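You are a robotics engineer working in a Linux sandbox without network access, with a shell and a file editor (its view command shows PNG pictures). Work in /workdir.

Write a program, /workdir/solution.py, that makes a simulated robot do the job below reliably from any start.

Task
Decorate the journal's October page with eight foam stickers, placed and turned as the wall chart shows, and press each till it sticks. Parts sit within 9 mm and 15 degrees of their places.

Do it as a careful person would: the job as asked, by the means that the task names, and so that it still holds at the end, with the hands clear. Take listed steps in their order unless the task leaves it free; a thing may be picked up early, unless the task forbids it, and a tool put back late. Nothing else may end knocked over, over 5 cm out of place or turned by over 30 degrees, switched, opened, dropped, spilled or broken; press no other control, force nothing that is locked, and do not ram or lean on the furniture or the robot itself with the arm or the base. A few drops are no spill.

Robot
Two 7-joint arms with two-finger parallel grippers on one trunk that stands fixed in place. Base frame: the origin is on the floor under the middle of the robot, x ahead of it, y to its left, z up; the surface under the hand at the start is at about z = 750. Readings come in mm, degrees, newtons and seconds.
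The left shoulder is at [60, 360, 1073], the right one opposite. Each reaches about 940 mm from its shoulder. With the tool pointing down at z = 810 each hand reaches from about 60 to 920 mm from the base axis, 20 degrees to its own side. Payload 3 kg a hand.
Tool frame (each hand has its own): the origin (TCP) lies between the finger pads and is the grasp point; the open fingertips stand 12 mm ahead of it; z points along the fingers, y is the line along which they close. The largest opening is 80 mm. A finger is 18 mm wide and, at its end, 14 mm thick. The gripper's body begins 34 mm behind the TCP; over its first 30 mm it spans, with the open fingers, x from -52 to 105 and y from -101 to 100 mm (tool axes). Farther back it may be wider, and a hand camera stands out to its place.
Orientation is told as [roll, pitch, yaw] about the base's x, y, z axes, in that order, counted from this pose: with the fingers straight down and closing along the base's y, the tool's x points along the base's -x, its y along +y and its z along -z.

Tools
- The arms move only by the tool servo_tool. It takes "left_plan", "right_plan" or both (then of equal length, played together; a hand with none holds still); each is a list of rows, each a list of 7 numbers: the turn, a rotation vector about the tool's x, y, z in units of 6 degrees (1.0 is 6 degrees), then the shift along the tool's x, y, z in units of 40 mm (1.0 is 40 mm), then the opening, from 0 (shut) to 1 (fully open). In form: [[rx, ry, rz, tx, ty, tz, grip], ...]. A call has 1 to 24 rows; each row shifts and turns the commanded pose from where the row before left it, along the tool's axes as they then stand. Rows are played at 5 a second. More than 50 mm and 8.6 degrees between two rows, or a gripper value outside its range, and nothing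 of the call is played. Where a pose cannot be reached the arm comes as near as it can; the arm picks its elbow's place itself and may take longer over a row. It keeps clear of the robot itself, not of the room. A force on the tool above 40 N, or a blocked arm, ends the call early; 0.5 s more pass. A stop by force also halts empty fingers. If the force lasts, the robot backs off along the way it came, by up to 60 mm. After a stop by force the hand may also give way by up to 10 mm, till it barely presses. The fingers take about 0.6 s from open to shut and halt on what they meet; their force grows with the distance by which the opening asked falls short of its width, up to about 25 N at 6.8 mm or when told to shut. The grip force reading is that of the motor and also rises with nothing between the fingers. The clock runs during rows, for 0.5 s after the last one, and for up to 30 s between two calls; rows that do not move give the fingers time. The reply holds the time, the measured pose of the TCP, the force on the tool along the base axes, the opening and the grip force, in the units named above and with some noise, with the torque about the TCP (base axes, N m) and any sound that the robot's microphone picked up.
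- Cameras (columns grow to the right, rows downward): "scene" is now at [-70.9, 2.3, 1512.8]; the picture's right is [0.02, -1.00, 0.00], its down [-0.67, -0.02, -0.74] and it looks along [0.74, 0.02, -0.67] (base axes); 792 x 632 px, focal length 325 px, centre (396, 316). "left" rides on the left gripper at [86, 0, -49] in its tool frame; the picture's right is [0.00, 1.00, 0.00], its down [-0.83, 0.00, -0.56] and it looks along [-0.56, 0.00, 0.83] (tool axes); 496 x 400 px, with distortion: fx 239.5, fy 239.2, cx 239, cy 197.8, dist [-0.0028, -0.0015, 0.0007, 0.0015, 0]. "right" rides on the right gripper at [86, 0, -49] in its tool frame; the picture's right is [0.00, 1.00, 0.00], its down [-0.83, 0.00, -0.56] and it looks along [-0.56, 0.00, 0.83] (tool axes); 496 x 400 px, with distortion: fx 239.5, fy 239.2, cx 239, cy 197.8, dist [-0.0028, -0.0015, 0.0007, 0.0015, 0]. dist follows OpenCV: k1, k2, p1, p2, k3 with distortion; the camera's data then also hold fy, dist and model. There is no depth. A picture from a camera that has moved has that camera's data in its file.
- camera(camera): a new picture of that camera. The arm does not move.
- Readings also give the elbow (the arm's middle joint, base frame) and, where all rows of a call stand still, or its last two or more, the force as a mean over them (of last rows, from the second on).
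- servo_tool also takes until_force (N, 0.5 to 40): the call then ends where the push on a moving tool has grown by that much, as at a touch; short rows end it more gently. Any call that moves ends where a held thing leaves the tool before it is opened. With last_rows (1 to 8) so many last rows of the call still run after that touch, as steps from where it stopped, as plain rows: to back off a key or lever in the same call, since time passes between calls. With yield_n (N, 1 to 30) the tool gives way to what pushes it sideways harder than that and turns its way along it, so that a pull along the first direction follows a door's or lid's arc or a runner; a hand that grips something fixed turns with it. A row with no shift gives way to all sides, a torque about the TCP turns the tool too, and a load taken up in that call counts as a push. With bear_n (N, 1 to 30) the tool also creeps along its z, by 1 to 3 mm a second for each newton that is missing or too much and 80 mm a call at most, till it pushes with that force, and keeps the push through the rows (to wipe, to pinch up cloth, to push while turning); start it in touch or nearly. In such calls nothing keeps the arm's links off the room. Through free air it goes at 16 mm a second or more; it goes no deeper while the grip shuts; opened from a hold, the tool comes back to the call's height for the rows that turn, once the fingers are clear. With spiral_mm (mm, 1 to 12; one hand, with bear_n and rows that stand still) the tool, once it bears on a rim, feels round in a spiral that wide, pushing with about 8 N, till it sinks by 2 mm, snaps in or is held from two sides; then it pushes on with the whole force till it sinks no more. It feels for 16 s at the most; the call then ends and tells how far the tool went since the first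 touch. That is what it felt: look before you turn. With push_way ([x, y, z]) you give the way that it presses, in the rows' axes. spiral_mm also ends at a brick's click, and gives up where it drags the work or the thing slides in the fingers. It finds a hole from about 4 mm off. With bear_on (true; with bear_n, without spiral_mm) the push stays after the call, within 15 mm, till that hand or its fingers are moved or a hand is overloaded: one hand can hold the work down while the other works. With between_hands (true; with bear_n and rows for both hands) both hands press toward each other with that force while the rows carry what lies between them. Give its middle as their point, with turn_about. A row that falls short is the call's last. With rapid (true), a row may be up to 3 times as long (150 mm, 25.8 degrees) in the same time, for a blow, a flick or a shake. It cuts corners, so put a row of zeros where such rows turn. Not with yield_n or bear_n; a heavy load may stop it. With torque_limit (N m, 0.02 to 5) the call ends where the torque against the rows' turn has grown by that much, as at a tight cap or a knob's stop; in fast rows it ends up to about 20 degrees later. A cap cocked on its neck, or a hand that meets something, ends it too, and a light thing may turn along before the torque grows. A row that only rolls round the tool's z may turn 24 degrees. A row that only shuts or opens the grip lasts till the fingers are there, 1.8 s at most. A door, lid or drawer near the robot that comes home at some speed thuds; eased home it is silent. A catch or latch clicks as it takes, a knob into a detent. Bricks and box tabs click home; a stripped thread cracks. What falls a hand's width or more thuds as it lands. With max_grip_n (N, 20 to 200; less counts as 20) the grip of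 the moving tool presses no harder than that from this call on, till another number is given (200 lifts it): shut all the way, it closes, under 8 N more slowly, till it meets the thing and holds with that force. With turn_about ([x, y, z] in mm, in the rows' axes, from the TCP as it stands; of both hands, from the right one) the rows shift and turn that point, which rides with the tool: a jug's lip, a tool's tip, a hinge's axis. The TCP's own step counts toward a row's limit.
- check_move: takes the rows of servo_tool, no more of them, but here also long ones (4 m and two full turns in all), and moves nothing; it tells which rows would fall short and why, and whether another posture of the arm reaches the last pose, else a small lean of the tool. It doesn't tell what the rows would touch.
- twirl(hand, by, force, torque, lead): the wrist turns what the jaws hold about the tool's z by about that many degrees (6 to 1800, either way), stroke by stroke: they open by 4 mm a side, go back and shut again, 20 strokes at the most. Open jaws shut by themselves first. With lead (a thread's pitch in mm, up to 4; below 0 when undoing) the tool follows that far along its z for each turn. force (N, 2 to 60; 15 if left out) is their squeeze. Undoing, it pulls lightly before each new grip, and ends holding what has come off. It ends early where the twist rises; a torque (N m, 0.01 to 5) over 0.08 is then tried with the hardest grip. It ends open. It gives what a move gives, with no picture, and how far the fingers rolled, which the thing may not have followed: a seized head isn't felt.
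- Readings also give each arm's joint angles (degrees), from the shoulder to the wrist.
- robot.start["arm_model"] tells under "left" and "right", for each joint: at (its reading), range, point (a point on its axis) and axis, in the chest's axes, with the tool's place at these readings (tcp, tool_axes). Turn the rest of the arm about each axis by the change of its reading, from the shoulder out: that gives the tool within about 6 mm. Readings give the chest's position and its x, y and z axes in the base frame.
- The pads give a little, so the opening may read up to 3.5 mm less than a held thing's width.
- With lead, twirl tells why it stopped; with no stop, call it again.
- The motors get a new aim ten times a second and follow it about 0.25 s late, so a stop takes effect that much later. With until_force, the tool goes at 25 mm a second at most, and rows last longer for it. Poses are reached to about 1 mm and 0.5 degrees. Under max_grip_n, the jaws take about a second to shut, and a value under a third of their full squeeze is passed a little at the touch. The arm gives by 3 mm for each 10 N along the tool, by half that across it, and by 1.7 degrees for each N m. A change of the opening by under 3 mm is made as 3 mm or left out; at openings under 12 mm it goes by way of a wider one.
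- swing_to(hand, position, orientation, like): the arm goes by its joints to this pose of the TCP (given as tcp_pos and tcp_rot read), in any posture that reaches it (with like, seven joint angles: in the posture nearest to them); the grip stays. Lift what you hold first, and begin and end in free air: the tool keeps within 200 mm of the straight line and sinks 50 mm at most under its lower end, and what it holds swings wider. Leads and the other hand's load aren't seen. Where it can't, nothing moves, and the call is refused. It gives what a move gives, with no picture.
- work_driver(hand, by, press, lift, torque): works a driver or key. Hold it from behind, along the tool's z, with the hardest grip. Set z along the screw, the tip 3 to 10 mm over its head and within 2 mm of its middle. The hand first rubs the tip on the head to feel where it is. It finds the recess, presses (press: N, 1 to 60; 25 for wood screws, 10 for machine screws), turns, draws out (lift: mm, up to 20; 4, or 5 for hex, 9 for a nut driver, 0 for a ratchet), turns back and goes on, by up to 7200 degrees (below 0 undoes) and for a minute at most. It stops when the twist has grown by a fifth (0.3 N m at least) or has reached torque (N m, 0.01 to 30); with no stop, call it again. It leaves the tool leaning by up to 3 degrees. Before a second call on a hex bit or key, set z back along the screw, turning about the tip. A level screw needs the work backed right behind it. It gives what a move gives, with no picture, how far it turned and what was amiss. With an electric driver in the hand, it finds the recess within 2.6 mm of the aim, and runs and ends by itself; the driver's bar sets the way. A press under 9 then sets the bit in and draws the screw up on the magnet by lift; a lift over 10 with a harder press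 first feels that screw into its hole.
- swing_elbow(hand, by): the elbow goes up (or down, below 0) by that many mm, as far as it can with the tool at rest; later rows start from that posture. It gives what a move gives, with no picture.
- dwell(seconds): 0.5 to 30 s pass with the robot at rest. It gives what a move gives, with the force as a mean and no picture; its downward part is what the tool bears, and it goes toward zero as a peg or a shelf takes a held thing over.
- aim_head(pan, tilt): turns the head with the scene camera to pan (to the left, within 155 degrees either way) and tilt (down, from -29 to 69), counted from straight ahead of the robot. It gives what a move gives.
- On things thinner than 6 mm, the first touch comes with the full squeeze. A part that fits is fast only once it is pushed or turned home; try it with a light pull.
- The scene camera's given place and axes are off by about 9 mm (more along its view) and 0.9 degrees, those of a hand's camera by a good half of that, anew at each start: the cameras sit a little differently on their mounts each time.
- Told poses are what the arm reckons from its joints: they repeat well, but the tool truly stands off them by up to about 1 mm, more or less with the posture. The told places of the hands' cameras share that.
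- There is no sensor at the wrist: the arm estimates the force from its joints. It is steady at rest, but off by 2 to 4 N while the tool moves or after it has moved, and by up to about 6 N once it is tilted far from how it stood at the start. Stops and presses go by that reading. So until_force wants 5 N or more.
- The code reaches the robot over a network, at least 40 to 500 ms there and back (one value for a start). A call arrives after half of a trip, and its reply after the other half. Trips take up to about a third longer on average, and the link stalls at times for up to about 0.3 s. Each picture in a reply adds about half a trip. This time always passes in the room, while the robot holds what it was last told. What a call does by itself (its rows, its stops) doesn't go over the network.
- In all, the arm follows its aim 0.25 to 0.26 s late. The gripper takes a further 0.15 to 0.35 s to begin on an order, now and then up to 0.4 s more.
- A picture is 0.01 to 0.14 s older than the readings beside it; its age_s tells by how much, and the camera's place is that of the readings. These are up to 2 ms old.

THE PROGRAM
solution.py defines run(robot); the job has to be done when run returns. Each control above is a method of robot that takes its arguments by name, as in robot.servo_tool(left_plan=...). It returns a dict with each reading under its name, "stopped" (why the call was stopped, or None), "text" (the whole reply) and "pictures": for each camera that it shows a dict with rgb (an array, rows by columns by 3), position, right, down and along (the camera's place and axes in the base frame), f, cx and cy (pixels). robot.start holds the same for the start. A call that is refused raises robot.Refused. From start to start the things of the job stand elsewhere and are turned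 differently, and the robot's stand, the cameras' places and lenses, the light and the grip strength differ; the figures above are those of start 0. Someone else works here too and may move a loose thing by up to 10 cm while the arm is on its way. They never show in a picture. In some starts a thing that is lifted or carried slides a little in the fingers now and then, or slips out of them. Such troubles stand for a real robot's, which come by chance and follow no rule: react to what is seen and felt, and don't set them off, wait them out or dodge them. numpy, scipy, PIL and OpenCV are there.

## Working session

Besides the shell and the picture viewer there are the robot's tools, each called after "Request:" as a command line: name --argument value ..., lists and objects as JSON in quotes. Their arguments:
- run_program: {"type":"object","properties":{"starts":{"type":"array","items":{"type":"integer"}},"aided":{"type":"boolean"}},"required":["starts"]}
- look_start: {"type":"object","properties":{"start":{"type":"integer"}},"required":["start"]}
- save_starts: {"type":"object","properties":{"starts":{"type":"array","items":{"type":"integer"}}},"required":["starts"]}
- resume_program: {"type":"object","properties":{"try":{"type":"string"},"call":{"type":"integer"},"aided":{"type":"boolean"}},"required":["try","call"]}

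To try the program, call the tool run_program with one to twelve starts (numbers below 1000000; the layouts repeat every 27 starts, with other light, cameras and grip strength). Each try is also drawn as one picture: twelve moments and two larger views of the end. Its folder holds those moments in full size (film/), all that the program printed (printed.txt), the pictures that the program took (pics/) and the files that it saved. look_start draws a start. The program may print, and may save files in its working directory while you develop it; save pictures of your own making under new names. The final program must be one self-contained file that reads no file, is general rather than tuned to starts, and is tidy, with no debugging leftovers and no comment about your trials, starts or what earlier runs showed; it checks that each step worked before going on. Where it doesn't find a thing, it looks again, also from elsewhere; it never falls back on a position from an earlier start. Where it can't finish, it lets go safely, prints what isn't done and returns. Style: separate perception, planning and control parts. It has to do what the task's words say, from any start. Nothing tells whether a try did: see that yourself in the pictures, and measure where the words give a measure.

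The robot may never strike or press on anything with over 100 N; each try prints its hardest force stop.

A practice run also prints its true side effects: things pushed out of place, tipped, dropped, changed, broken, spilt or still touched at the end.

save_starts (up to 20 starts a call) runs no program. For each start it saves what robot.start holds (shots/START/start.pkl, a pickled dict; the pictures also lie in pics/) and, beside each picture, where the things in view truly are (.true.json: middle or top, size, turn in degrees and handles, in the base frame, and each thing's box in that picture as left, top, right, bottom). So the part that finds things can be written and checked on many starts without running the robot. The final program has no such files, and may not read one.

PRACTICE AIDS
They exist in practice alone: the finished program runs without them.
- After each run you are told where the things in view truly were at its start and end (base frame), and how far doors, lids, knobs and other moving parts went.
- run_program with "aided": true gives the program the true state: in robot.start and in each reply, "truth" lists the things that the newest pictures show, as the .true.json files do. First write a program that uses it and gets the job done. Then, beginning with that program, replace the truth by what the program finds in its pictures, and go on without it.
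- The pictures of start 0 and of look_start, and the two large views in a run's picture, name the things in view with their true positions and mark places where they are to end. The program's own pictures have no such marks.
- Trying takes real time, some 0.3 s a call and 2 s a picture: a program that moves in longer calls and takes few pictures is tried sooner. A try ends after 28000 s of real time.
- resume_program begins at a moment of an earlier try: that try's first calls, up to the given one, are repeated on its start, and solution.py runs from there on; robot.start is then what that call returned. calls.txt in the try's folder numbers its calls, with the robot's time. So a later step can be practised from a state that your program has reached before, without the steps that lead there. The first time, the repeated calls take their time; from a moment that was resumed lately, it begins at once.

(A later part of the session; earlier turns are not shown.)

```bash
cd /workdir && cat parts/p8*
```

```text
# ---------------------------------------------------------------------------------------------
# The job
# ---------------------------------------------------------------------------------------------

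CLOSE_ENOUGH = (4.0, 6.0)     # offset and turn at which a sticker is left where it lies
GOOD_ENOUGH = (6.0, 10.0)     # the same, once it has been moved several times
TOLERANCE = (9.0, 15.0)
PRESS_FORCE, PRESS_SECONDS = 9.0, 2.0
LEAST_LEAN = 12.0             # a sticker that seems to lean less is handled as a level one
RELAY_COST = 1.2              # of laying a sticker down on its way, to grip it anew
CLEAR_COST = 25.0             # a dearer move would bring the fingers onto something
MOVES_IN_A_ROW, MOST_MOVES, MOST_VAIN_HUNTS = 5, 14, 3    # for each sticker
ROUNDS = 4


def within(offset, limits):
    return offset[0] <= limits[0] and offset[1] <= limits[1]


class Desk:
    """What is known of the things on the desk."""

    def __init__(self, obstacles, page):
        self.obstacles, self.page = obstacles, page
        self.places = {}     # of the stickers, where they were last seen or let go
        self.rack = None
        self.litter = np.zeros((0, 2))    # points of other low things, which may roll at a touch

    def on_page(self, place, margin=0.0):
        over = np.all(np.abs(self.page.inward(place.xy)) < PAGE_SIZE / 2 + margin)
        return over and place.z < RAIL_Z

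    def beyond_spine(self, point):
        return np.all(self.page.inward(point) > PAGE_SIZE / 2 * [-1.1, 1.0])

    def in_plain_view(self, place):
        """Whether a sticker at this place lies level, with no rail to hide it."""
        return not place.lean and (place.z > RAIL_Z or not self.rack.covers(place.xy))

    def page_moved_to(self, page):
        for sticker, place in self.places.items():
            if self.on_page(place):
                self.places[sticker] = page.carrying(place.relative_to(self.page))
        self.page = page

    def rack_moved(self, seen):
        """Follow the rack after some of the untouched stickers on it, and those after the rack."""
        self.rack.follow(seen)
        for sticker, home in self.rack.homes.items():
            self.places[sticker] = seen.get(sticker, self.rack.place.carrying(home))

    def note_litter(self, views, middle, reach):
        """Replace what is known of the other low things around a point by what views show."""
        self.litter = self.litter[np.abs(self.litter - middle).max(1) > reach]
        found = loose_things(views, middle, reach, self.around(None).clutter)
        self.litter = np.r_[self.litter, found]

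    def grounds(self, point, reach):
        """The heights that a sticker can rest on within reach of a point."""
        beyond_page = np.max(np.abs(self.page.inward(point)) - PAGE_SIZE / 2)
        heights = [] if beyond_page < -reach or self.rack.covers(point, -reach) else [TABLE_Z]
        if beyond_page < reach:
            heights += [PAGE_Z]
        if self.rack.covers(point, reach):
            heights += [RACK_FLOOR_Z, RAIL_Z]
        return heights

    def settled(self, sticker, place):
        """A roughly measured place, corrected by what the sticker must be resting on."""
        if place.lean < LEAST_LEAN:
            place = Place(*place[:4])
        error = min(sticker.lowest_at(place) - np.array(self.grounds(place.xy, 15.0)), key=abs)
        return place._replace(z=place.z - error) if abs(error) < 3.0 + place.lean / 10 else place

    def gripping_places(self, sticker):
        """Level places to take a sticker at; for a leaning one, also lower and toward its foot."""
        place = self.places[sticker]
        if not place.lean:
            return [place]
        downhill = np.array([place.lean_y, -place.lean_x]) / place.lean
        tips = [z for z in [*self.grounds(place.xy, 30.0), place.z - 8.0]
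                if max(place.z - 16.0, TABLE_Z) <= z < place.z - 1.0]
        return [Place(*(place.xy + aside * downhill), z + THICKNESS, place.turn)
                for z, aside in product(tips or [TABLE_Z], (0.0, 4.0, 8.0, 12.0))]

    def around(self, handled):
        """What is in the way when a sticker is handled."""
        spine = PAGE_SIZE[1] / 2
        facing_page = grid(np.arange(-105.0, 106.0, 3.0), np.arange(spine + 1, spine + 40, 4.0))
        this_page = grid(np.linspace(-0.5, 0.5, 53), np.linspace(-0.5, 0.5, 35)) * PAGE_SIZE
        points = [self.rack.tops(), at_height(self.litter, self.page.z),
                  at_height(self.page.outward(this_page.reshape(-1, 2)), self.page.z),
                  at_height(self.page.outward(facing_page.reshape(-1, 2)), self.page.z + 8.0)]
        for sticker, place in self.places.items():
            if sticker is not handled:
                rings = np.r_[sticker.outline[::3], 0.5 * sticker.outline[::12]]
                points.append(place.on_face(turned(rings, place.turn)))
        return Surroundings(self.obstacles, np.concatenate(points))

    def raised_things(self, handled):
        clutter = self.around(handled).clutter
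        return clutter[np.abs(clutter[:, 2] - self.page.z) > 1.0, :2]

    def goal_is_free(self, sticker):
        room = np.float32(self.page.carrying(sticker.goal).outward(sticker.face.outline))
        return not any(cv2.intersectConvexConvex(room, np.float32(place.outward(other.outline)))[0]
                       for other, place in self.places.items() if other is not sticker)

    def table_spots(self):
        """Points of the table before the journal."""
        ahead = -PAGE_SIZE[0] / 2 - np.array([75.0, 110.0, 145.0])
        return self.page.outward(grid(ahead, np.arange(-240.0, 121.0, 40.0)).reshape(-1, 2))

    def resting_places(self, sticker, lettering):
        """Free places on the page where a sticker can be laid to be gripped anew."""
        spots = grid(np.arange(-80.0, 81.0, 8.0), np.arange(-44.0, 45.0, 8.0)).reshape(-1, 2)
        taken = np.r_[self.page.inward(self.raised_things(sticker)), lettering.points[::20]]
        room = cKDTree(taken).query(spots)[0] - np.linalg.norm(sticker.outline, axis=1).max()
        room = np.minimum(room, 8.0) - 0.01 * np.linalg.norm(spots - [-50, -20], axis=1)
        chosen = []
        for spot in spots[np.argsort(-room)[:np.sum(room > -2.0)]]:
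            if all(np.linalg.norm(spot - other) > 35 for other in chosen):
                chosen.append(spot)
        return [self.page.carrying(Place(*spot, THICKNESS, turn))
                for spot in chosen[:4] for turn in (0, 30, -30, 60, -60, 90, -90, 135, -135, 180)]


def places_to_look(middle):
    """A point, then points around it, the nearest first."""
    offsets = grid(*[170.0 * np.arange(-3, 4)] * 2).reshape(-1, 2)
    points = middle + offsets[np.argsort(np.linalg.norm(offsets, axis=1), kind="stable")]
    return [point for point in points if 380 < point[0] < 950 and abs(point[1]) < 500]


class Job:
    def __init__(self, robot):
        self.arms = {hand: Arm(robot, hand) for hand in HANDS}
        self.working = None
        self.desk = self.lettering = None
        self.stickers = []
        self.penalties = defaultdict(float)    # sticker's side -> added costs of its grips
        self.lost = set()      # stickers whose place and height must be found anew
        self.ways = {}         # sticker -> points that it was carried over, the last first
        self.moves, self.vain_hunts = Counter(), Counter()
        self.placed, self.pressed = set(), set()
        self.troubles = {}

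    # --- moving ---

    def go(self, arm, pose, pace=40.0):
        arm.follow(plan_route(arm.hand, arm.pose, pose, self.desk.obstacles, arm.holding), pace)

    def travel(self, hand, pose):
        """Take an empty hand to a pose, with the other one out of the way."""
        arm = self.arms[hand]
        if self.working != hand or arm.wound_up:
            self.park()
        self.working = hand
        try:
            self.go(arm, pose)
        except OutOfReach:
            self.park()
            self.working = hand
            self.go(arm, pose)
        return arm

    def park(self):
        """Take the working hand aside, and unwind its arm there."""
        arm = self.arms.get(self.working)
        if arm is None:
            return
        try:
            self.go(arm, PARKED[arm.hand])
        except OutOfReach:
            if np.linalg.norm(arm.pose[:3] - PARKED[arm.hand][:3]) > 100.0:
                raise
        if arm.wound_up or np.linalg.norm(arm.pose - PARKED[arm.hand]) > 5.0:
            arm.swing_home()
        self.working = None

    def with_change_of_arm(self, hand, cost):
        return cost + (0.0 if hand == self.working else 0.7)

    def overview(self, point, z, distance, frames=1):
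        """A steep view of a point of the desk by the better placed arm; None if out of reach."""
        plans = {hand: plan_view(hand, np.r_[point, z], distance, self.desk.obstacles, arm.pose)
                 for hand, arm in self.arms.items()}
        hand = min(HANDS, key=lambda hand: self.with_change_of_arm(hand, plans[hand][0]))
        cost, pose = plans[hand]
        if not np.isfinite(cost):
            return None
        self.arms[hand].set_opening(FULL_OPENING)
        try:
            return self.travel(hand, pose).look(frames)
        except OutOfReach:
            return None

    # --- getting ready ---

    def face_wall(self, arm):
        """Yield views of the wall ahead from several places."""
        side = np.sign(SHOULDER[arm.hand][1])
        for x, y, z in ((680, 250, 1100), (680, 80, 1100), (640, 420, 1100), (600, 200, 1220),
                        (660, 330, 1040), (620, 130, 1040), (600, 500, 1160)):
            arm.follow([np.array([x, side * y, z, 0.0, CAMERA_SLANT - 90.0])])
            yield arm.look()

    def calibrate(self, arm):
        """Measure how the camera sits, from views that show each pad against the bare wall."""
        arm.set_opening(FULL_OPENING)
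        marks = {}
        for view in self.face_wall(arm):
            marks = {side: pad_marks(view, side) or marks.get(side) for side in (-1, 1)}
            mount = measure_mount(view, marks) if all(marks.values()) else None
            if mount is not None:
                arm.mount = mount
                return
        raise Failure(f"the {arm.hand} camera doesn't show the finger pads")

    def study_chart(self, arm):
        """Find the chart, judge its distance from two views, and read it from close by."""
        for far in self.face_wall(arm):
            far_corners = find_chart_frame(far)
            if far_corners is None:
                continue
            closer = 70.0 * unit(far.rays(far_corners).mean(0))
            arm.follow([raised(arm.pose + np.r_[closer, 0, 0], 20.0)])
            near = arm.look()
            near_corners = find_chart_frame(near)
            if near_corners is None:
                continue
            frame = triangulate([far, near], [far_corners, near_corners])
            distance = max(np.ptp(frame[:, 2]) * near.lens[1, 1] / 250.0, 220.0)
            for farther, aside in ((1.0, 0.0), (1.1, 50.0), (1.25, -50.0)):
                eye = frame.mean(0) + [-farther * distance, aside, 0.23 * farther * distance]
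                pose = np.r_[eye - arm.axes @ CAMERA_AT, arm.pose[3:]]
                if np.isfinite(reach_costs(arm.hand, pose[None])[0]):
                    arm.follow([pose])
                    view = arm.look(frames=4)
                    corners = find_chart_frame(view)
                    chart = None if corners is None else read_chart(view, corners)
                    if chart:
                        return chart
        return None

    def scan(self, arm, point):
        """A view of the desk around a point from well above, and the stereo points in it."""
        middle = aimed_poses(np.r_[point, TABLE_Z], 390.0, [0.0], [10.0])[0]
        views = []
        for step in ((0, 0), (0, 40), (-40, 0), (0, -40), (40, 0)):
            arm.follow([middle + np.r_[step, 0, 0, 0]])
            views.append(arm.look())
        return views[0], stereo_points(views)

    def prepare(self):
        for arm in self.arms.values():
            arm.follow([raised(arm.pose, max(1050.0 - arm.pose[2], 0.0)), PARKED[arm.hand]])
        chart, scans = None, []
        for hand, point in (("left", (640, 180)), ("right", (700, -120))):
            arm = self.arms[hand]
            self.calibrate(arm)
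            chart = chart or self.study_chart(arm)
            scans.append(self.scan(arm, point))
            arm.follow([PARKED[hand]])
        if not chart:
            raise Failure("the wall chart couldn't be read")
        self.stickers, self.lettering = chart
        views, points = zip(*scans)
        ahead = views[0].on_level([views[0].lens[:2, 2]], PAGE_Z)[0]
        self.desk = Desk(Obstacles(np.concatenate(points)), Place(*ahead, PAGE_Z, 0.0))
        if not self.note_page(views[0], reach=220.0):
            self.see_page()
        self.find_rack(views[::-1])

    def stickers_around(self, point):
        """The places of the stickers that lie at the rails' height around a point."""
        places = {}
        for distance in (240.0, 290.0, 200.0):
            view = self.overview(point, RAIL_Z, distance)
            for sticker in self.stickers if view else ():
                seen = sticker.pattern.search(view, Place(*point, RAIL_Z + THICKNESS, 0.0), 140)
                if seen and seen.score > sticker.pattern.sure_score:
                    places[sticker] = seen.place
            if len(places) in (0, STICKER_COUNT):
                break
            point = np.mean([place.xy for place in places.values()], 0)
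        return places

    def find_rack(self, views):
        """Note where the stickers lie on the first green thing that carries most of them."""
        middle = np.mean([view.eye[:2] for view in views], 0)
        others = (self.overview(point, RAIL_Z, 330.0) for point in places_to_look(middle))
        for view in filter(None, chain(views, others)):
            for patch in green_patches(view):
                places = self.stickers_around(patch)
                if len(places) > STICKER_COUNT // 2:
                    self.desk.rack = Rack(places)
                    self.lost = set(self.stickers) - set(places)
                    self.desk.places = places | dict.fromkeys(self.lost, self.desk.rack.place)
                    return
        raise Failure("the rack with the stickers wasn't found")

    # --- looking ---

    def note_page(self, view, reach=130.0):
        page = self.desk.page
        seen = (self.lettering.search(view, page, 15, 8) if reach < 200 else None) \
            or self.lettering.search(view, page, reach, 45)
        if seen:
            self.desk.page_moved_to(seen.place)
        return bool(seen)

    def see_page(self):
        """Measure the page's place; returns a view of the whole page."""
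        for point in places_to_look(self.desk.page.xy):
            view = self.overview(point, PAGE_Z, 240.0)
< truncated lines 319-410 >
... def last_look(self, arm, sticker, limits):
        """From just above a sticker, measure its place once more."""
        expected, hover = self.desk.places[sticker], arm.pose
        seen = sticker.pattern.search(arm.look(), expected, 12, 30)
        if not seen:    # a lamp may glare on it from just there
            self.go(arm, way_up(arm.hand, hover, 50.0, self.desk.obstacles)[0])
            seen = sticker.pattern.search(arm.look(), expected, 12, 30)
            self.go(arm, hover)
        if not (seen and within(seen.place.offset_from(expected), limits)):
            self.lost.add(sticker)
            raise Failure("it wasn't where it had been seen")
        return seen.place

    # --- handling ---

    def taking_costs(self, hand, sticker, grips):
        """For each of a sticker's gripping places, the costs of these grips there."""
        desk, around = self.desk, self.desk.around(sticker)
        return np.array([picking_costs(hand, grips, level, around)
                         + leaning_costs(grips, desk.places[sticker], level)
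                         for level in desk.gripping_places(sticker)])

    def plan_move(self, sticker, most_cost):
        """The grip for a sticker's next move, and the resting place if the move ends at one."""
        desk, grips = self.desk, grip_contacts(sticker.up).copy()
        source, around = desk.places[sticker], desk.around(sticker)
        grips.span += 0.1 * source.lean
        grips.cost += self.penalties[sticker.up]
        at_source = {hand: self.with_change_of_arm(hand, self.taking_costs(hand, sticker, grips))
                     .min(0) for hand in HANDS}
        if sticker.up is sticker.back:
            at_end = {hand: toppling_costs(hand, grips, source) for hand in HANDS}
        elif desk.goal_is_free(sticker):
            goal = desk.page.carrying(sticker.goal)
            at_end = {hand: laying_costs(hand, grips, goal, around) for hand in HANDS}
        else:
            raise Impasse("another sticker lies in its place")
        rests = desk.resting_places(sticker, self.lettering)
        relay_cost = RELAY_COST * (1 + self.moves[sticker] / 3)
        cost, move = plan_transfer(grips, at_source, at_end, rests, around, relay_cost)
        if cost >= most_cost:
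            raise Impasse("no grip on it is within reach and clear of other things")
        return move

    def discourage(self, side, grip, by):
        """Make like grips less welcome, should the sticker need moving again."""
        grips = grip_contacts(side)
        alike = np.abs(wrapped(2 * (grips.yaw - grip.yaw))) < 20
        self.penalties[side] += by * alike * (1 + 0.5 * (grips.tilt == grip.tilt))

    def transfer(self, sticker, most_cost):
        """Move a sticker a step on: to its goal, onto its back, or to where that can be done."""
        desk = self.desk
        (_, hand, grip), rest = self.plan_move(sticker, most_cost)
        end_on_page = rest.relative_to(desk.page) if rest else sticker.goal
        if on_rail(desk.places[sticker]) and not (grip.depth or self.arms[hand].touches):
            self.feel_page(hand, sticker)
        self.moves[sticker] += 1
        self.discourage(sticker.up, grip, 0.4)
        self.ways.pop(sticker, None)
        self.pressed.clear()    # the fingers may brush any of them loose
        try:
            arm = self.pick(hand, sticker, grip)
        except Failure:
            self.discourage(sticker.up, grip, 1.2)
            raise
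        arm.trail = [arm.pose]
        try:
            arm.follow([raised(arm.pose, 12.0 + grip.depth)], pace=4.0)
            if sticker.up is sticker.back and not rest:
                self.topple(arm, sticker, grip)
            else:
                self.lay(arm, sticker, grip, end_on_page)
        except Failure:
            desk.places[sticker] = Place(*arm.pose[:2], TABLE_Z + THICKNESS, 0.0)
            self.ways[sticker] = subdivided([*arm.trail, arm.pose], 20.0, 360.0)[::-1, :2]
            raise

    def feel_page(self, hand, sticker):
        """Touch the page at a free place, so that the hand can then skim closely over a rail."""
        for rest in self.desk.resting_places(sticker, self.lettering):
            pose = within_twist(hand, np.array([*rest.xy, PAGE_Z + TIP_REACH, rest.turn, 0.0]))
            if approach_costs(hand, pose[None], self.desk.obstacles)[0] < 1.0:
                arm = self.travel(hand, hover_over(hand, pose, self.desk.obstacles))
                arm.set_opening(15.0)
                arm.set_down(pose)
                arm.follow([raised(pose, 20.0)])
                return

    def pick(self, hand, sticker, grip):
        desk = self.desk
        best = self.taking_costs(hand, sticker, alone(grip)).argmin()
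        pose = contact_poses(hand, grip, desk.gripping_places(sticker)[best])
        arm = self.travel(hand, hover_over(hand, pose, desk.obstacles))
        arm.set_opening(grip.span + 2 * PICK_PLAY)
        if desk.in_plain_view(desk.places[sticker]):
            desk.places[sticker] = self.last_look(arm, sticker, (7.0, 12.0))
            pose = contact_poses(hand, grip, desk.places[sticker])
        # From here on, a step that goes wrong may leave the sticker anywhere.
        desk.rack.homes.pop(sticker, None)
        self.lost.add(sticker)
        place = desk.places[sticker]
        if on_rail(place):
            arm.feel_down(raised(pose, arm.touch_height - (grip.depth or -0.7)), 11.0)
        else:
            arm.set_down(pose, 4.0 if desk.on_page(place) and not place.lean else 28.0)
        if arm.pose[2] - tip_depth(grip.tilt) - arm.touch_height > place.z - 1.5:
            raise Failure("a finger came down on something")
        if not arm.grip(grip.width, SQUASH if grip.depth else 0.75 * SQUASH):
            raise Failure("the fingers didn't get hold of it")
        return arm

    def carry(self, arm, pose):
        """Take a held sticker to a pose."""
        if arm.holding:
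            self.go(arm, pose, pace=25.0)
        if not arm.holding:
            raise Failure("it slipped out of the fingers")

    def grip_as_held(self, arm, sticker, grip):
        """The grip as the camera shows it now; as it was, if the sticker doesn't show clearly."""
        hand = hand_place(arm.pose)
        turn = hand.turn - grip.yaw
        expected = Place(*(hand.xy - turned([grip.x, grip.y], turn)),
                         hand.z - tip_depth(grip.tilt) + THICKNESS + grip.depth, turn)
        squash = np.clip(arm.opening / grip.width, 0.7, 1.0)
        seen = grip.tilt > -15 and sticker.pattern.search(arm.look(), expected, 10, 36, squash)
        if not seen:
            return grip
        held, relative = grip.copy(), hand.relative_to(seen.place)
        held.x, held.y, held.yaw = relative.x, relative.y, relative.turn
        return held

    def topple(self, arm, sticker, grip):
        """Let go of a held sticker upright and moving, so that it trips over onto its back."""
        desk = self.desk
        start, end = plan_stroke(arm.hand, arm.pose, desk.table_spots(),
                                 desk.around(sticker).clutter[:, :2], desk.obstacles)
        self.carry(arm, upright_over(start))
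        try:
            arm.follow([raised(start, 60.0)])
            arm.raise_elbow()
            arm.follow([start], pace=20.0)
            arm.let_go_moving(end, grip.span + 25.0)
        finally:
            arm.follow([raised(arm.pose, 30.0), upright_over(arm.pose)])
        desk.places[sticker] = Place(*(0.6 * start + 0.4 * end)[:2], TABLE_Z + THICKNESS, 0.0)

    def lay(self, arm, sticker, grip, end_on_page):
        """Carry a held sticker to a place on the page, and let go of it there."""
        desk, hand = self.desk, arm.hand
        planned = desk.page.carrying(end_on_page)
        laying = contact_poses(hand, grip, planned)
        for distance in (115.0, 200.0):
            cost, pose = plan_view(hand, np.r_[desk.page.xy, PAGE_Z], distance, desk.obstacles,
                                   laying, steadiness=3.0)
            if np.isfinite(cost):
                self.carry(arm, pose)
                if self.note_page(arm.look()):
                    break
        around, grips, end = desk.around(sticker), alone(grip), desk.page.carrying(end_on_page)
        if not within(end.offset_from(planned), (4.0, 2.0)):
            spots = at_height(desk.table_spots(), TABLE_Z + THICKNESS)
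            ends = [end, *desk.resting_places(sticker, self.lettering),
                    *(Place(*spot, planned.turn) for spot in spots)]
            end = next((end for end in ends
                        if laying_costs(hand, grips, end, around)[0] < CLEAR_COST), None)
            if end is None:
                raise Failure("there is no place to lay it with this grip")
        self.carry(arm, raised(contact_poses(hand, grip, end), 15.0))
        held = self.grip_as_held(arm, sticker, grip)
        if np.isfinite(pose_costs(hand, contact_poses(hand, held, end)[None], desk.obstacles)[0]):
            grip = held
        pose = contact_poses(hand, grip, end)
        lift = LIFTS[release_costs(grips, pose[None], around).argmin()]
        if lift:
            arm.feel_down(raised(pose, arm.touch_height + lift), 4.0)
        else:
            arm.set_down(pose)
        arm.set_opening(grip.span + 2 * RELEASE_PLAY)
        desk.places[sticker] = end
        self.lost.discard(sticker)
        arm.follow([raised(arm.pose, 10.0)], pace=5.0)
        arm.set_opening(arm.asked_opening + 12.0)    # in case it still hangs on a pad
        arm.follow([raised(arm.pose, 12.0)], pace=12.0)

    def press(self, sticker):
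        """Press a sticker onto the page with the shut fingertips."""
        place, contacts, costs = self.desk.places[sticker], press_contacts(), {}
        for hand, arm in self.arms.items():
            poses = raised(contact_poses(hand, contacts, place), THICKNESS)
            costs[hand] = (self.with_change_of_arm(hand, contacts.cost)
                           + approach_costs(hand, poses, self.desk.obstacles)
                           + 0.002 * np.abs(poses[:, 3] - arm.pose[3]))
        cost, hand, contact = cheapest(costs, contacts)
        if not np.isfinite(cost):
            raise Failure("the fingers can't get at it")
        pose = contact_poses(hand, contact, place)
        arm = self.travel(hand, hover_over(hand, pose, self.desk.obstacles))
        place = self.last_look(arm, sticker, (6.0, 10.0))
        arm.set_opening(0.0)
        top = raised(contact_poses(hand, contact, place), THICKNESS)
        if arm.press_down(top, PRESS_FORCE, PRESS_SECONDS) < 0.8 * PRESS_FORCE:
            raise Failure("it wasn't pressed hard enough")

    # --- the steps of the job ---

    def offset(self, sticker):
        """How far a sticker is from its goal, by what was last seen."""
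        return self.desk.places[sticker].offset_from(self.desk.page.carrying(sticker.goal))

    def lies_at_goal(self, sticker, limits):
        flat = sticker.up is sticker.face and not self.desk.places[sticker].lean
        return flat and within(self.offset(sticker), limits)

    def give_up_step(self, sticker, failure):
        self.troubles[sticker] = str(failure)
        self.let_go()

    def bring_to_goal(self, sticker, most_cost):
        """Look and move a sticker in turn, until it is seen to lie at its goal."""
        for moves_left in range(MOVES_IN_A_ROW, -1, -1):
            try:
                self.locate(sticker)
                limits = CLOSE_ENOUGH if self.moves[sticker] < 3 else GOOD_ENOUGH
                if self.lies_at_goal(sticker, limits):
                    self.placed.add(sticker)
                    return
                if not moves_left or self.moves[sticker] >= MOST_MOVES:
                    raise Impasse("it couldn't be brought to its place")
                self.transfer(sticker, most_cost)
            except Failure as failure:
                self.give_up_step(sticker, failure)
                if isinstance(failure, Impasse):
                    return

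    def fasten(self, sticker):
        """Press a placed sticker; after a press that didn't work, look for it and press anew."""
        for attempt in range(3):
            try:
                if attempt:
                    self.locate(sticker)
                if self.lies_at_goal(sticker, TOLERANCE):
                    self.press(sticker)
                    self.pressed.add(sticker)
                return
            except Failure as failure:
                self.give_up_step(sticker, failure)

    def inspect(self):
        """Look at the page, and strike off the stickers that aren't at their goals any more."""
        for sticker in [sticker for sticker in self.stickers if sticker in self.placed]:
            try:
                self.locate(sticker)
                if not self.lies_at_goal(sticker, np.add(GOOD_ENOUGH, 1.0)):
                    raise Failure("it was shifted from its place")
            except Failure as failure:
                self.troubles[sticker] = str(failure)
                self.placed.discard(sticker)
                self.pressed.discard(sticker)

    def decorate(self):
        for _ in range(ROUNDS):
            for most_cost, sticker in product((CLEAR_COST, CLEAR_COST, np.inf), self.stickers):
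                if sticker not in self.placed:
                    self.bring_to_goal(sticker, most_cost)
            for sticker in self.stickers:
                if sticker in self.placed - self.pressed:
                    self.fasten(sticker)
            self.inspect()
            if len(self.pressed) == len(self.stickers):
                return

    def let_go(self):
        """Free the working hand: set down what it holds, and lift it off the desk."""
        arm = self.arms.get(self.working)
        if arm is None:
            return
        if arm.holding:
            arm.shift(DOWN * (arm.pose[2] - TABLE_Z), 3.0, rest=0, until_force=6.0)
            arm.shift(-DOWN, 1.0)
        if arm.asked_opening > 0.0:
            arm.set_opening(max(arm.asked_opening, arm.opening) + SQUASH + 2 * RELEASE_PLAY)
        arm.shift(-DOWN * max(CARRY_Z - arm.pose[2], 0.0), 10.0)

    def withdraw(self):
        self.let_go()
        self.park()

    def report(self):
        for sticker in self.stickers:
            if sticker in self.pressed:
                distance, turn = self.offset(sticker)
                print(f"Done: {sticker.name}, off by {distance:.1f} mm and {turn:.0f} degrees.")
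            else:
                trouble = self.troubles.get(sticker, "it wasn't placed and pressed")
                print(f"Not done: {sticker.name}: {trouble}.")


def run(robot):
    job = Job(robot)
    try:
        job.prepare()
        job.decorate()
    except Failure as failure:
        print(f"The job was given up: {failure}.")
    try:
        job.withdraw()
    except Failure as failure:
        print(f"The hands couldn't be parked: {failure}.")
    job.report()
```

```bash
cd /workdir && cat parts/p0* parts/p5*
```

```text
"""Decorate the journal's October page with foam stickers, as the wall chart shows.

The chart is read with a hand camera: it gives the look, outline and place of every sticker
and the lettering by which the page is recognised. Each sticker is then found, gripped by its
edges, laid on the page and measured there. When all lie right, each is pressed with a felt force.

Lengths are in mm, angles in degrees, forces in N; places are in the base frame unless said
otherwise. The parts of this file: geometry, perception, planning, control, and the job.
"""

from collections import Counter, defaultdict
from dataclasses import dataclass
from functools import cached_property, lru_cache
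from itertools import chain, product
from typing import NamedTuple

import cv2
import numpy as np
from scipy import ndimage
from scipy.optimize import least_squares
from scipy.spatial import cKDTree
from scipy.spatial.transform import Rotation

HANDS = ("left", "right")
STICKER_COUNT = 8

# The things of the job.
TABLE_Z = 750.0
PAGE_SIZE = np.array([210.0, 140.0])   # from bottom to top, and across
PAGE_Z = TABLE_Z + 7.0                 # face of the page
RAIL_Z = TABLE_Z + 28.0                # top of the rack's rails
RAIL_WIDTH = 12.0
RACK_FLOOR_Z = TABLE_Z + 10.0
RACK_HALF_SIZE = 86.0
THICKNESS = 4.0                        # of a sticker
BORDER = 1.5                           # white rim of a sticker around what is seen of its print

# The gripper, in tool axes.
FULL_OPENING = 80.0
TIP_REACH = 12.0                       # fingertips ahead of the TCP
FINGER_HALF_WIDTH = 9.0
FINGER_THICKNESS = 14.0
CAMERA_AT = np.array([86.0, 0.0, -49.2])
CAMERA_SLANT = 34.2                    # between the camera's view and the fingers


class Failure(Exception):
    """A step could not be done; the text says why."""


class OutOfReach(Failure):
    """An arm could not get to a pose, though it met nothing."""


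class Impasse(Failure):
    """There is no use in trying the step again before something else has changed."""


# ---------------------------------------------------------------------------------------------
# Perception: the desk
# ---------------------------------------------------------------------------------------------

def stereo_points(views):
    """Points of the scene that the first view and its close neighbours agree upon."""
    def detail(view):
        surroundings = cv2.GaussianBlur(view.colour, (0, 0), 4.0)
        return view.colour - surroundings * np.float32([0.5, 0.5, 0.8])

    main, others = views[0], views[1:]
    size = main.rgb.shape[1::-1]
    reference, layers = detail(main), [np.dstack([detail(view), view.free]) for view in others]
    anchors = np.float32(size) * np.float32([[0.2, 0.2], [0.8, 0.2], [0.8, 0.7], [0.2, 0.7]])
    levels = main.eye[2] - 1 / np.linspace(1 / (main.eye[2] - TABLE_Z + 30), 1 / 150.0, 80)
    costs = []
    for z in levels:
        on_level, misfits = at_height(main.on_level(anchors, z), z), []
        for view, layer in zip(others, layers):
            warp = cv2.getPerspectiveTransform(np.float32(view.pixels(on_level)), anchors)
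            warped = cv2.warpPerspective(layer, warp, size)
            misfit = np.minimum(np.abs(warped[..., :3] - reference).sum(2), 0.4)
            misfit[warped[..., 3] < 0.99] = 0.4
            misfits.append(cv2.GaussianBlur(misfit, (0, 0), 2))
        costs.append(np.sort(misfits, 0)[:3].mean(0))
    costs = np.array(costs)
    best = costs.argmin(0)
    elsewhere = np.abs(np.arange(len(levels))[:, None, None] - best) > 3
    sure = costs.min(0) < 0.75 * np.where(elsewhere, costs, np.inf).min(0)
    sure &= (main.free > 0) & (ndimage.median_filter(best, 5) == best)
    rows, columns = np.nonzero(cv2.morphologyEx(np.uint8(sure), cv2.MORPH_OPEN, disc(3)))
    heights = levels[best[rows, columns]]
    return at_height(main.on_level(np.c_[columns, rows], heights[:, None]), heights)


class Obstacles:
    """What stands on the desk, as a field of distances to it."""

    CELL = 4.0
    CORNER = np.array([280.0, -640.0, TABLE_Z])
    SHAPE = (200, 330, 66)

    def __init__(self, points):
        points = points[points[:, 2] > TABLE_Z + 23]
        for radius, least in ((10, 25), (60, 150)):    # stray points are false matches
            company = cKDTree(points).query_ball_point(points, radius, return_length=True)
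            points = points[company >= least]
        tall = points[:, 2] > TABLE_Z + 75
        levels = TABLE_Z + self.CELL * np.arange(self.SHAPE[2])
        low = cv2.morphologyEx(self.heights_of(points[~tall]), cv2.MORPH_CLOSE, disc(9))
        solid = levels <= low[..., None]
        # A bunch of thin tall things counts as one block, as some of them may not have shown.
        # They fan out from their holder, so the block narrows downward.
        tops = self.heights_of(points[tall])
        bunches, count = ndimage.label(cv2.dilate(np.uint8(tops > TABLE_Z), disc(9)))
        for bunch in ((bunches == label) & (tops > TABLE_Z) for label in range(1, count + 1)):
            hull = cv2.convexHull(np.int32(np.argwhere(bunch)[:, ::-1]))
            block = cv2.fillConvexPoly(np.zeros(bunch.shape, np.uint8), hull, 1)
            depth = ndimage.distance_transform_edt(block) * self.CELL
            under_top = tops[bunch].max() - levels
            narrowing = np.minimum(2.0 + 0.13 * under_top, 0.25 * depth.max())
            solid |= (under_top >= 0) & (depth[..., None] > narrowing)
        self.highest = levels[solid.any((0, 1))].max()
        self.field = np.float32(ndimage.distance_transform_edt(~solid) - 0.5) * self.CELL

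    def heights_of(self, points):
        cells = np.round((points - self.CORNER) / self.CELL).astype(int)[:, :2]
        inside = np.all((cells >= 0) & (cells < self.SHAPE[:2]), 1)
        heights = np.full(self.SHAPE[:2], TABLE_Z, np.float32)
        np.maximum.at(heights, tuple(cells[inside].T), points[inside, 2])
        return heights

    def gap(self, points):
        cells = np.moveaxis((points - self.CORNER) / self.CELL, -1, 0)
        return ndimage.map_coordinates(self.field, cells, order=1, mode="nearest")


def green_patches(view):
    """Middles of rack-sized green areas on the desk, the largest first."""
    cell = 4.0
    ahead = view.on_level([view.lens[:2, 2]], RACK_FLOOR_Z)[0]
    plane = ahead + grid(np.arange(-300, 300, cell), np.arange(-400, 400, cell))
    points = at_height(plane, RACK_FLOOR_Z)
    seen = view.sample(view.free, points) > 0.99
    redness = view.sample(view.colour, points)[..., 0]
    green = np.uint8(seen & (redness < np.median(redness[seen]) - 0.3))
    labels, count = ndimage.label(cv2.morphologyEx(green, cv2.MORPH_CLOSE, disc(11)))
    patches = sorted((plane[labels == label] for label in range(1, count + 1)), key=len)[::-1]
    return [(patch.min(0) + patch.max(0)) / 2 for patch in patches if len(patch) * cell ** 2 > 5000]


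def loose_things(views, middle, reach, known):
    """Points of the table around a middle that look bare in none of the views.

    What the known things, given as points on their tops, cover in a view is left out.
    """
    span = np.arange(-reach, reach)
    plane, z = middle + grid(span, span), TABLE_Z + THICKNESS
    points, odd = at_height(plane, z), True
    for view in views:
        covered = np.zeros(plane.shape[:2], np.uint8)
        drop = (view.eye[2] - z) / (view.eye[2] - known[:, 2:])
        behind = view.eye[:2] + drop * (known[:, :2] - view.eye[:2])
        cells = np.round(np.r_[known[:, :2], behind] - plane[0, 0]).astype(int)
        covered[tuple(cells[np.all((cells >= 0) & (cells < len(span)), 1)].T)] = 1
        covered = cv2.morphologyEx(cv2.dilate(covered, disc(9)), cv2.MORPH_CLOSE, disc(11))
        seen = (covered == 0) & (view.sample(view.free, points) > 0.99)
        if not seen.any():
            return np.zeros((0, 2))
        colour = view.sample(view.colour, points)
        colour[~seen] = np.median(colour[seen], 0)
        usual = cv2.resize(ndimage.median_filter(colour[::4, ::4], (9, 9, 1)), seen.shape)
        odd &= seen & (np.linalg.norm((colour - usual) / [0.15, 0.17, 0.12], axis=2) > 1.0)
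    odd = cv2.morphologyEx(np.uint8(odd), cv2.MORPH_CLOSE, disc(7))
    return plane[::2, ::2][cv2.morphologyEx(odd, cv2.MORPH_OPEN, disc(3))[::2, ::2] > 0]


class Rack:
    """The rails, traced from the stickers that lie balanced and evenly spaced on them."""

    def __init__(self, places):
        middles = np.array([place.xy for place in places.values()])
        steps = (middles[:, None] - middles).reshape(-1, 2)
        steps = steps[np.abs(np.linalg.norm(steps, axis=1) - 60.0) < 15.0]
        turn = bearing(heading(4 * bearing(steps)).sum(0)) / 4
        self.place = Place(*middles.mean(0), RAIL_Z, turn)
        self.homes = {sticker: place.relative_to(self.place) for sticker, place in places.items()}
        outlines = [home.outward(sticker.outline) for sticker, home in self.homes.items()]
        middles = np.array([(outline.min(0) + outline.max(0)) / 2 for outline in outlines])
        self.rails, slots = (np.unique([row[np.abs(row - one) < 20].mean() for one in row])
                             for row in middles.T)
        self.ends = slots[0] - 30.0, slots[-1] + 30.0
        self.middle = np.array([self.rails[[0, -1]].mean(), np.mean(self.ends)])
        self.other_slots = [slot for slot in grid(self.rails, slots).reshape(-1, 2)
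                            if np.linalg.norm(middles - slot, axis=1).min() > 20]

    def follow(self, places):
        """Move the rack so that these stickers, which haven't been touched, lie at their homes."""
        homes = np.array([self.homes[sticker] for sticker in places])
        seen = np.array(list(places.values()))
        rod = np.array([[[10.0, 0.0]], [[-10.0, 0.0]]])
        before, after = ((rows[:, :2] + turned(rod, rows[:, 3])).reshape(-1, 2) @ [1, 1j]
                         for rows in (homes, seen))
        turn = np.angle(np.vdot(before - before.mean(), after - after.mean()), deg=True)
        self.place = Place(*(seen[:, :2] - turned(homes[:, :2], turn)).mean(0), RAIL_Z, turn)

    def covers(self, point, margin=0.0):
        return np.all(np.abs(self.place.inward(point) - self.middle) < RACK_HALF_SIZE + margin)

    def slopes(self):
        """The planes in which a sticker would lean against a rail."""
        return [Place(*self.place.outward([rail + side * 18.0, np.mean(self.ends)]), RAIL_Z - 5.0,
                      0.0, *turned([0.0, side * 40.0], self.place.turn))
                for rail, side in product(self.rails, (-1, 1))]

    def tops(self):
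        """Points on the floor, the rails, and the spare things that may lie in the other slots."""
        span = np.linspace(-RACK_HALF_SIZE, RACK_HALF_SIZE, 44)
        floor = self.middle + grid(span, span).reshape(-1, 2)
        bars = grid(np.add.outer(self.rails, np.linspace(-0.5, 0.5, 5) * RAIL_WIDTH).ravel(),
                    np.arange(*self.ends, 3.0)).reshape(-1, 2)
        ring = 15.0 * heading(np.arange(0.0, 360.0, 10.0))
        parts = [(floor, RACK_FLOOR_Z), (bars, RAIL_Z),
                 *((slot + ring, RAIL_Z + THICKNESS) for slot in self.other_slots)]
        return np.concatenate([at_height(self.place.outward(part), z) for part, z in parts])
```

```bash
cd /workdir && sed -n 315,415p parts/p8*; cat dev/t_conf4.py; cat dev/t_plan3.py; cat dev/e19.py; awk 'length>100{print FILENAME": "FNR}' parts/*
```

```text
    def see_page(self):
        """Measure the page's place; returns a view of the whole page."""
        for point in places_to_look(self.desk.page.xy):
            view = self.overview(point, PAGE_Z, 240.0)
            if view and self.note_page(view):
                if np.linalg.norm(self.desk.page.xy - point) < 25:
                    return view
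                return self.see_page()
        raise Failure("the October page wasn't found")

    def note_rack(self, view, rack):
        """Look for the untouched stickers on a rack at this place, and follow it if they show."""
        homes = self.desk.rack.homes
        found = {sticker: sticker.pattern.search(view, rack.carrying(home), 20, 30)
                 for sticker, home in homes.items()}
        seen = {sticker: sighting.place for sticker, sighting in found.items() if sighting}
        if len(seen) > len(homes) / 2:
            self.desk.rack_moved(seen)

    def locate(self, sticker):
        """Measure a sticker's place, and that of the page or rack that it lies on."""
        desk = self.desk
        if desk.on_page(desk.places[sticker], margin=10.0):
            view = self.see_page()
        else:
            view = self.overview(desk.places[sticker].xy, desk.places[sticker].z, 220.0)
            if view:
                self.note_rack(view, desk.rack.place)
        seen = None
        if view and sticker not in self.lost:
            seen = sticker.pattern.search(view, desk.places[sticker], 10, 30)
        if seen:
            desk.places[sticker] = seen.place
        else:
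            self.find_again(sticker)
        return desk.places[sticker]

    def find_again(self, sticker):
        """Find a lost sticker; if it moved along with the rack, follow the rack too."""
        desk = self.desk
        self.lost.add(sticker)
        place, view, near_views = self.hunt(sticker)
        self.lost.discard(sticker)
        home = desk.rack.homes.get(sticker)
        if home and place.z > RAIL_Z and place.lean < LEAST_LEAN:
            self.note_rack(view, place.carrying(Place(0, 0, 0, 0).relative_to(home)))
        desk.places[sticker] = desk.settled(sticker, place)
        desk.note_litter(near_views, place.xy, 80.0)
        if home and not within(place.offset_from(desk.rack.place.carrying(home)), (4.0, 8.0)):
            del desk.rack.homes[sticker]

    def hunt(self, sticker):
        """Look for a sticker along its last way and all around; returns its place and views."""
        desk, last = self.desk, self.desk.places[sticker].xy
        if self.vain_hunts[sticker] >= MOST_VAIN_HUNTS:
            raise Impasse("it wasn't found")
        likely = [*self.ways.get(sticker, []), last, desk.rack.place.xy, desk.page.xy]
        visited = []
        for point in chain(likely, places_to_look(last)):
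            # The sticker sheets beyond the journal show the same pictures.
            if desk.beyond_spine(point) or any(
                    np.linalg.norm(point - other) < 80 for other in visited):
                continue
            visited.append(point)
            view = self.overview(point, PAGE_Z, 260.0 - 30.0 * self.vain_hunts[sticker], frames=2)
            if view is None:
                continue
            planes = [Place(*point, z + THICKNESS, 0.0) for z in desk.grounds(point, 120.0)]
            if np.linalg.norm(point - desk.rack.place.xy) < 130:
                planes += desk.rack.slopes()
            for side in (sticker.face, sticker.back):
                for rough in side.pattern.likely_places(view, planes, 120):
                    # The print on the facing page has outlines like those of the blank backs.
                    doubtful = side is sticker.back and desk.beyond_spine(rough.xy)
                    if doubtful and not self.vain_hunts[sticker]:
                        continue
                    place, near_views = self.confirm(side.pattern, rough)
                    if place:
                        sticker.up = side
                        return place, view, near_views
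        self.vain_hunts[sticker] += 1
        raise Impasse("it wasn't found")

    def confirm(self, pattern, rough):
        """A sticker's place, height and lean, None if it isn't there; and the near views of it."""
        first = self.overview(rough.xy, np.clip(rough.z, TABLE_Z, RAIL_Z), 180.0, frames=2)
        if not (first and pattern.search(first, rough, 30, 30, leniency=0.1)):
            return None, []
        arm = self.arms[self.working]
        poses = arm.pose + np.outer([40.0, -40.0], np.r_[heading(arm.pose[3] + 90.0), 0, 0, 0])
        self.go(arm, poses[pose_costs(arm.hand, poses, self.desk.obstacles).argmin()])
        faces = np.add(self.desk.grounds(rough.xy, 30.0), THICKNESS)
        views = [first, arm.look(frames=2)]
        return pattern.place_in_space(views, rough, faces), views

    def last_look(self, arm, sticker, limits):
        """From just above a sticker, measure its place once more."""
        expected, hover = self.desk.places[sticker], arm.pose
        seen = sticker.pattern.search(arm.look(), expected, 12, 30)
        if not seen:    # a lamp may glare on it from just there
            self.go(arm, way_up(arm.hand, hover, 50.0, self.desk.obstacles)[0])
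# replay every confirm of the logged runs with the present place_in_space
exec(open('/workdir/dev/lib.py').read())
import re,os,time
from multiprocessing import Pool
def work(d):
    out=[]; lines=open(d+'/log.txt').read().split('\n'); M=None; name=None
    for i,l in enumerate(lines):
        if m:=re.search(r' hunt ([a-z ]+)$',l): name=m.group(1)
        m=re.search(r'([\d.]+) c(\d+) +confirm (\w+) \(([^)]*)\) -> (.*)',l)
        if not m: continue
        if M is None: M=run_mounts(d); st,_=run_stickers(d)
        t=float(m.group(1)); V=grouped_views(d,M,t-15,t+1.0,4)[-2:]
        if not(len(V)==2 and 35<np.linalg.norm(V[0].tcp-V[1].tcp)<45): continue
        rough=Place(*map(float,m.group(4).replace('lean','').split())); k=st[NAMES.index(name)]
        p=(k.face if m.group(3)=='tint' else k.back).pattern
        true=None
        for T in map(json.loads,open(d+'/truth.txt')):
            if T[0]<=int(m.group(2)) and 'foam %s sticker'%name in T[3]: true=T[3]['foam %s sticker'%name]
        levels=[754,761,764,782] if rough.x>640 else [754,761]
        r=p.place_in_space(V,rough,levels)
        out.append((d[-13:],t,name,m.group(3),rough,m.group(5).strip(),r,true))
    return out
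ds=[d for d in sorted(glob.glob('/workdir/runs/03[013]_*')) if os.path.exists(d+'/truth.txt')]
R=sum(Pool(2).map(work,ds),[]); pickle.dump([tuple(tuple(x) if isinstance(x,Place) else x for x in r) for r in R],open('/workdir/dev/conf4.pkl','wb'))
n=Counter()
for d,t,name,side,rough,old,r,true in R:
    if not true: continue
    tilt=true[2]; real=np.linalg.norm(np.array(true[0][:2])-rough.xy)<20 and (tilt>90)==(side=='relief'); tl=min(tilt,180-tilt)
    was='None' not in old.split(']')[0][:6] and not old.startswith('None')
    ol=np.hypot(*map(float,old.split('lean')[1].split(')')[0].split())) if 'lean' in old else 0
    n[real,side,was,r is not None]+=1
    if was!=(r is not None) or (r and real and (abs(r.lean-tl)>10 or abs(r.lean-ol)>8)) or (real and not r): print(d,t,name[:6],side,'real' if real else 'FALSE','true tilt',tl,'old',old[:44],'new',r and np.int32(r))
print(n)
exec(open('/workdir/dev/lib.py').read())
import time, json
M,(st,lett)=run_chart('/workdir/runs/024_start1011')
P0=np.load('view/pts0.npy'); P0=P0[(P0[:,2]>773)&(P0[:,0]<760)&((P0[:,1]>20)|(P0[:,1]<-200))]
DT=[-10,0,20,0,0,-20,0,20]
def layout(s):
    T={}
    for f in glob.glob(f'shots/{s}/pics/*.true.json'):
        for t in json.load(open(f))['things']: T[t['name']]=t
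    for n,ref in (('pink highlighter cap',(675,135)),('grey fineliner cap',(704,147)),('thermal printer',(642,-280)),('magenta gel pen cap',(658,103)),('black fineliner cap',(669,79))):
        if n in T: d=np.array(T[n]['centre'][:2])-ref; break
    S=[T.get('foam %s sticker'%n) for n in NAMES]
    return d,S
REL=np.array([(68,0),(-60,56),(0,56),(68,56),(-60,0),(-60,-56),(0,0),(0,-56.)])
def make(s):
    d,S=layout(s); j=[i for i,t in enumerate(S) if t]
    if not j: return None
    j=j[0]; yaw=S[j]['yaw']+90; c=np.array(S[j]['centre'][:2])-turned(REL[j],yaw)
    rack=at_height(c+turned(grid(np.arange(-75,85,1.5),np.arange(-80,80,1.5)).reshape(-1,2),yaw),783.)
    D=Desk(Obstacles(np.r_[P0+np.r_[d,0],rack]),Place(605+d[0],230+d[1],757.,0))
    D.places={k:Place(*(c+turned(r-(turned(k.outline,dt).min(0)+turned(k.outline,dt).max(0))/2,yaw)),782.,yaw+dt) for k,r,dt in zip(st,REL,DT)}; D.rack=Rack(D.places)
    J=Job.__new__(Job); J.desk=D; J.stickers=st; J.lettering=lett; J.working=None; J.penalties=defaultdict(float)
    return J,d,c,yaw
if __name__=='__main__':
  for s in map(int,sys.argv[1:]) if len(sys.argv)>1 else range(27):
    m=make(s)
    if not m: print(s,'no truth'); continue
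    J,d,c,yaw=m; D=J.desk; txt='%2d dy%4.0f rack %.0f,%.0f '%(s,d[1],*c); t0=time.time()
    for k,n in zip(st,NAMES):
        txt+='| '+n[:2]+n[4]+' '
        for i in range(4):
            try: ch,rest=J.plan_move(k,np.inf)
            except Failure as e: txt+='FAIL '; break
            J.working=ch.hand; g=ch.contact
            txt+='%s%.0f/%.0f/%.0f%s:%.0f '%(ch.hand[0].upper(),g.yaw%180,g.tilt,g.depth,'@%.0f'%a if abs(a:=heading(g.yaw%180)@[g.x,g.y])>7 else '',ch.cost)
            D.places[k]=rest or D.page.carrying(k.goal)
            if not rest: break
    print(txt,flush=True)

def run(robot):
    global places_to_look
    job = Job(robot); job.prepare(); desk = job.desk; out = open('fin.txt', 'w')
    rng = np.random.default_rng(int(abs(robot.start['left_tcp_pos'][0]) * 10))
    places_to_look = lambda middle, old=places_to_look: old(middle)[:3]
    lay, state = Job.lay, {}
    def drop(self, arm, sticker, grip, end):
        Job.lay = lay
        kind = state['kind'] = rng.choice(['rack', 'rack', 'edge', 'near'])
        for _ in range(60):
            if kind == 'rack': xy = desk.rack.place.outward(desk.rack.middle + rng.uniform([-95, -75], [55, 75]))
            elif kind == 'edge': xy = desk.page.outward([[rng.uniform(-105, 20), -70 + rng.uniform(-12, 8)], [-105 + rng.uniform(-12, 8), rng.uniform(-70, 60)]][rng.integers(2)])
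            else: xy = rng.uniform([520, desk.rack.place.y - 50], [660, desk.page.y])
            pose = np.r_[xy, CARRY_Z + rng.uniform(0, 10), arm.pose[3:]]
            if np.linalg.norm(xy - arm.pose[:2]) > 12 and pose_costs(arm.hand, pose[None], desk.obstacles, travel_clearances)[0] < 3: break
        else: pose = raised(arm.pose, 15)
        self.carry(arm, pose); arm.set_opening(arm.asked_opening + 25); arm.look()
        state['t'] = _S['fresh'].get('foam %s sticker' % _name(sticker))
        raise Failure('dropped on purpose')
    for i in rng.permutation(8)[:6]:
        k = job.stickers[i]; state.clear()
        Job.lay = drop
        t0 = _S['t']
        for cost in (CLEAR_COST, np.inf):
            if k not in job.placed: job.bring_to_goal(k, cost)
        Job.lay = lay; t = state.get('t')
        print(_name(k)[:6], 't%.0f' % t0, state.get('kind'), t and (np.int32((desk.rack.place if state['kind'] == 'rack' else desk.page).inward(t['centre'][:2])).tolist(), round(t['centre'][2]), t['tilt']), 'OK' if k in job.placed else 'FAIL ' + job.troubles.get(k, ''), 'moves', job.moves[k], file=out, flush=True)
    job.withdraw()
```

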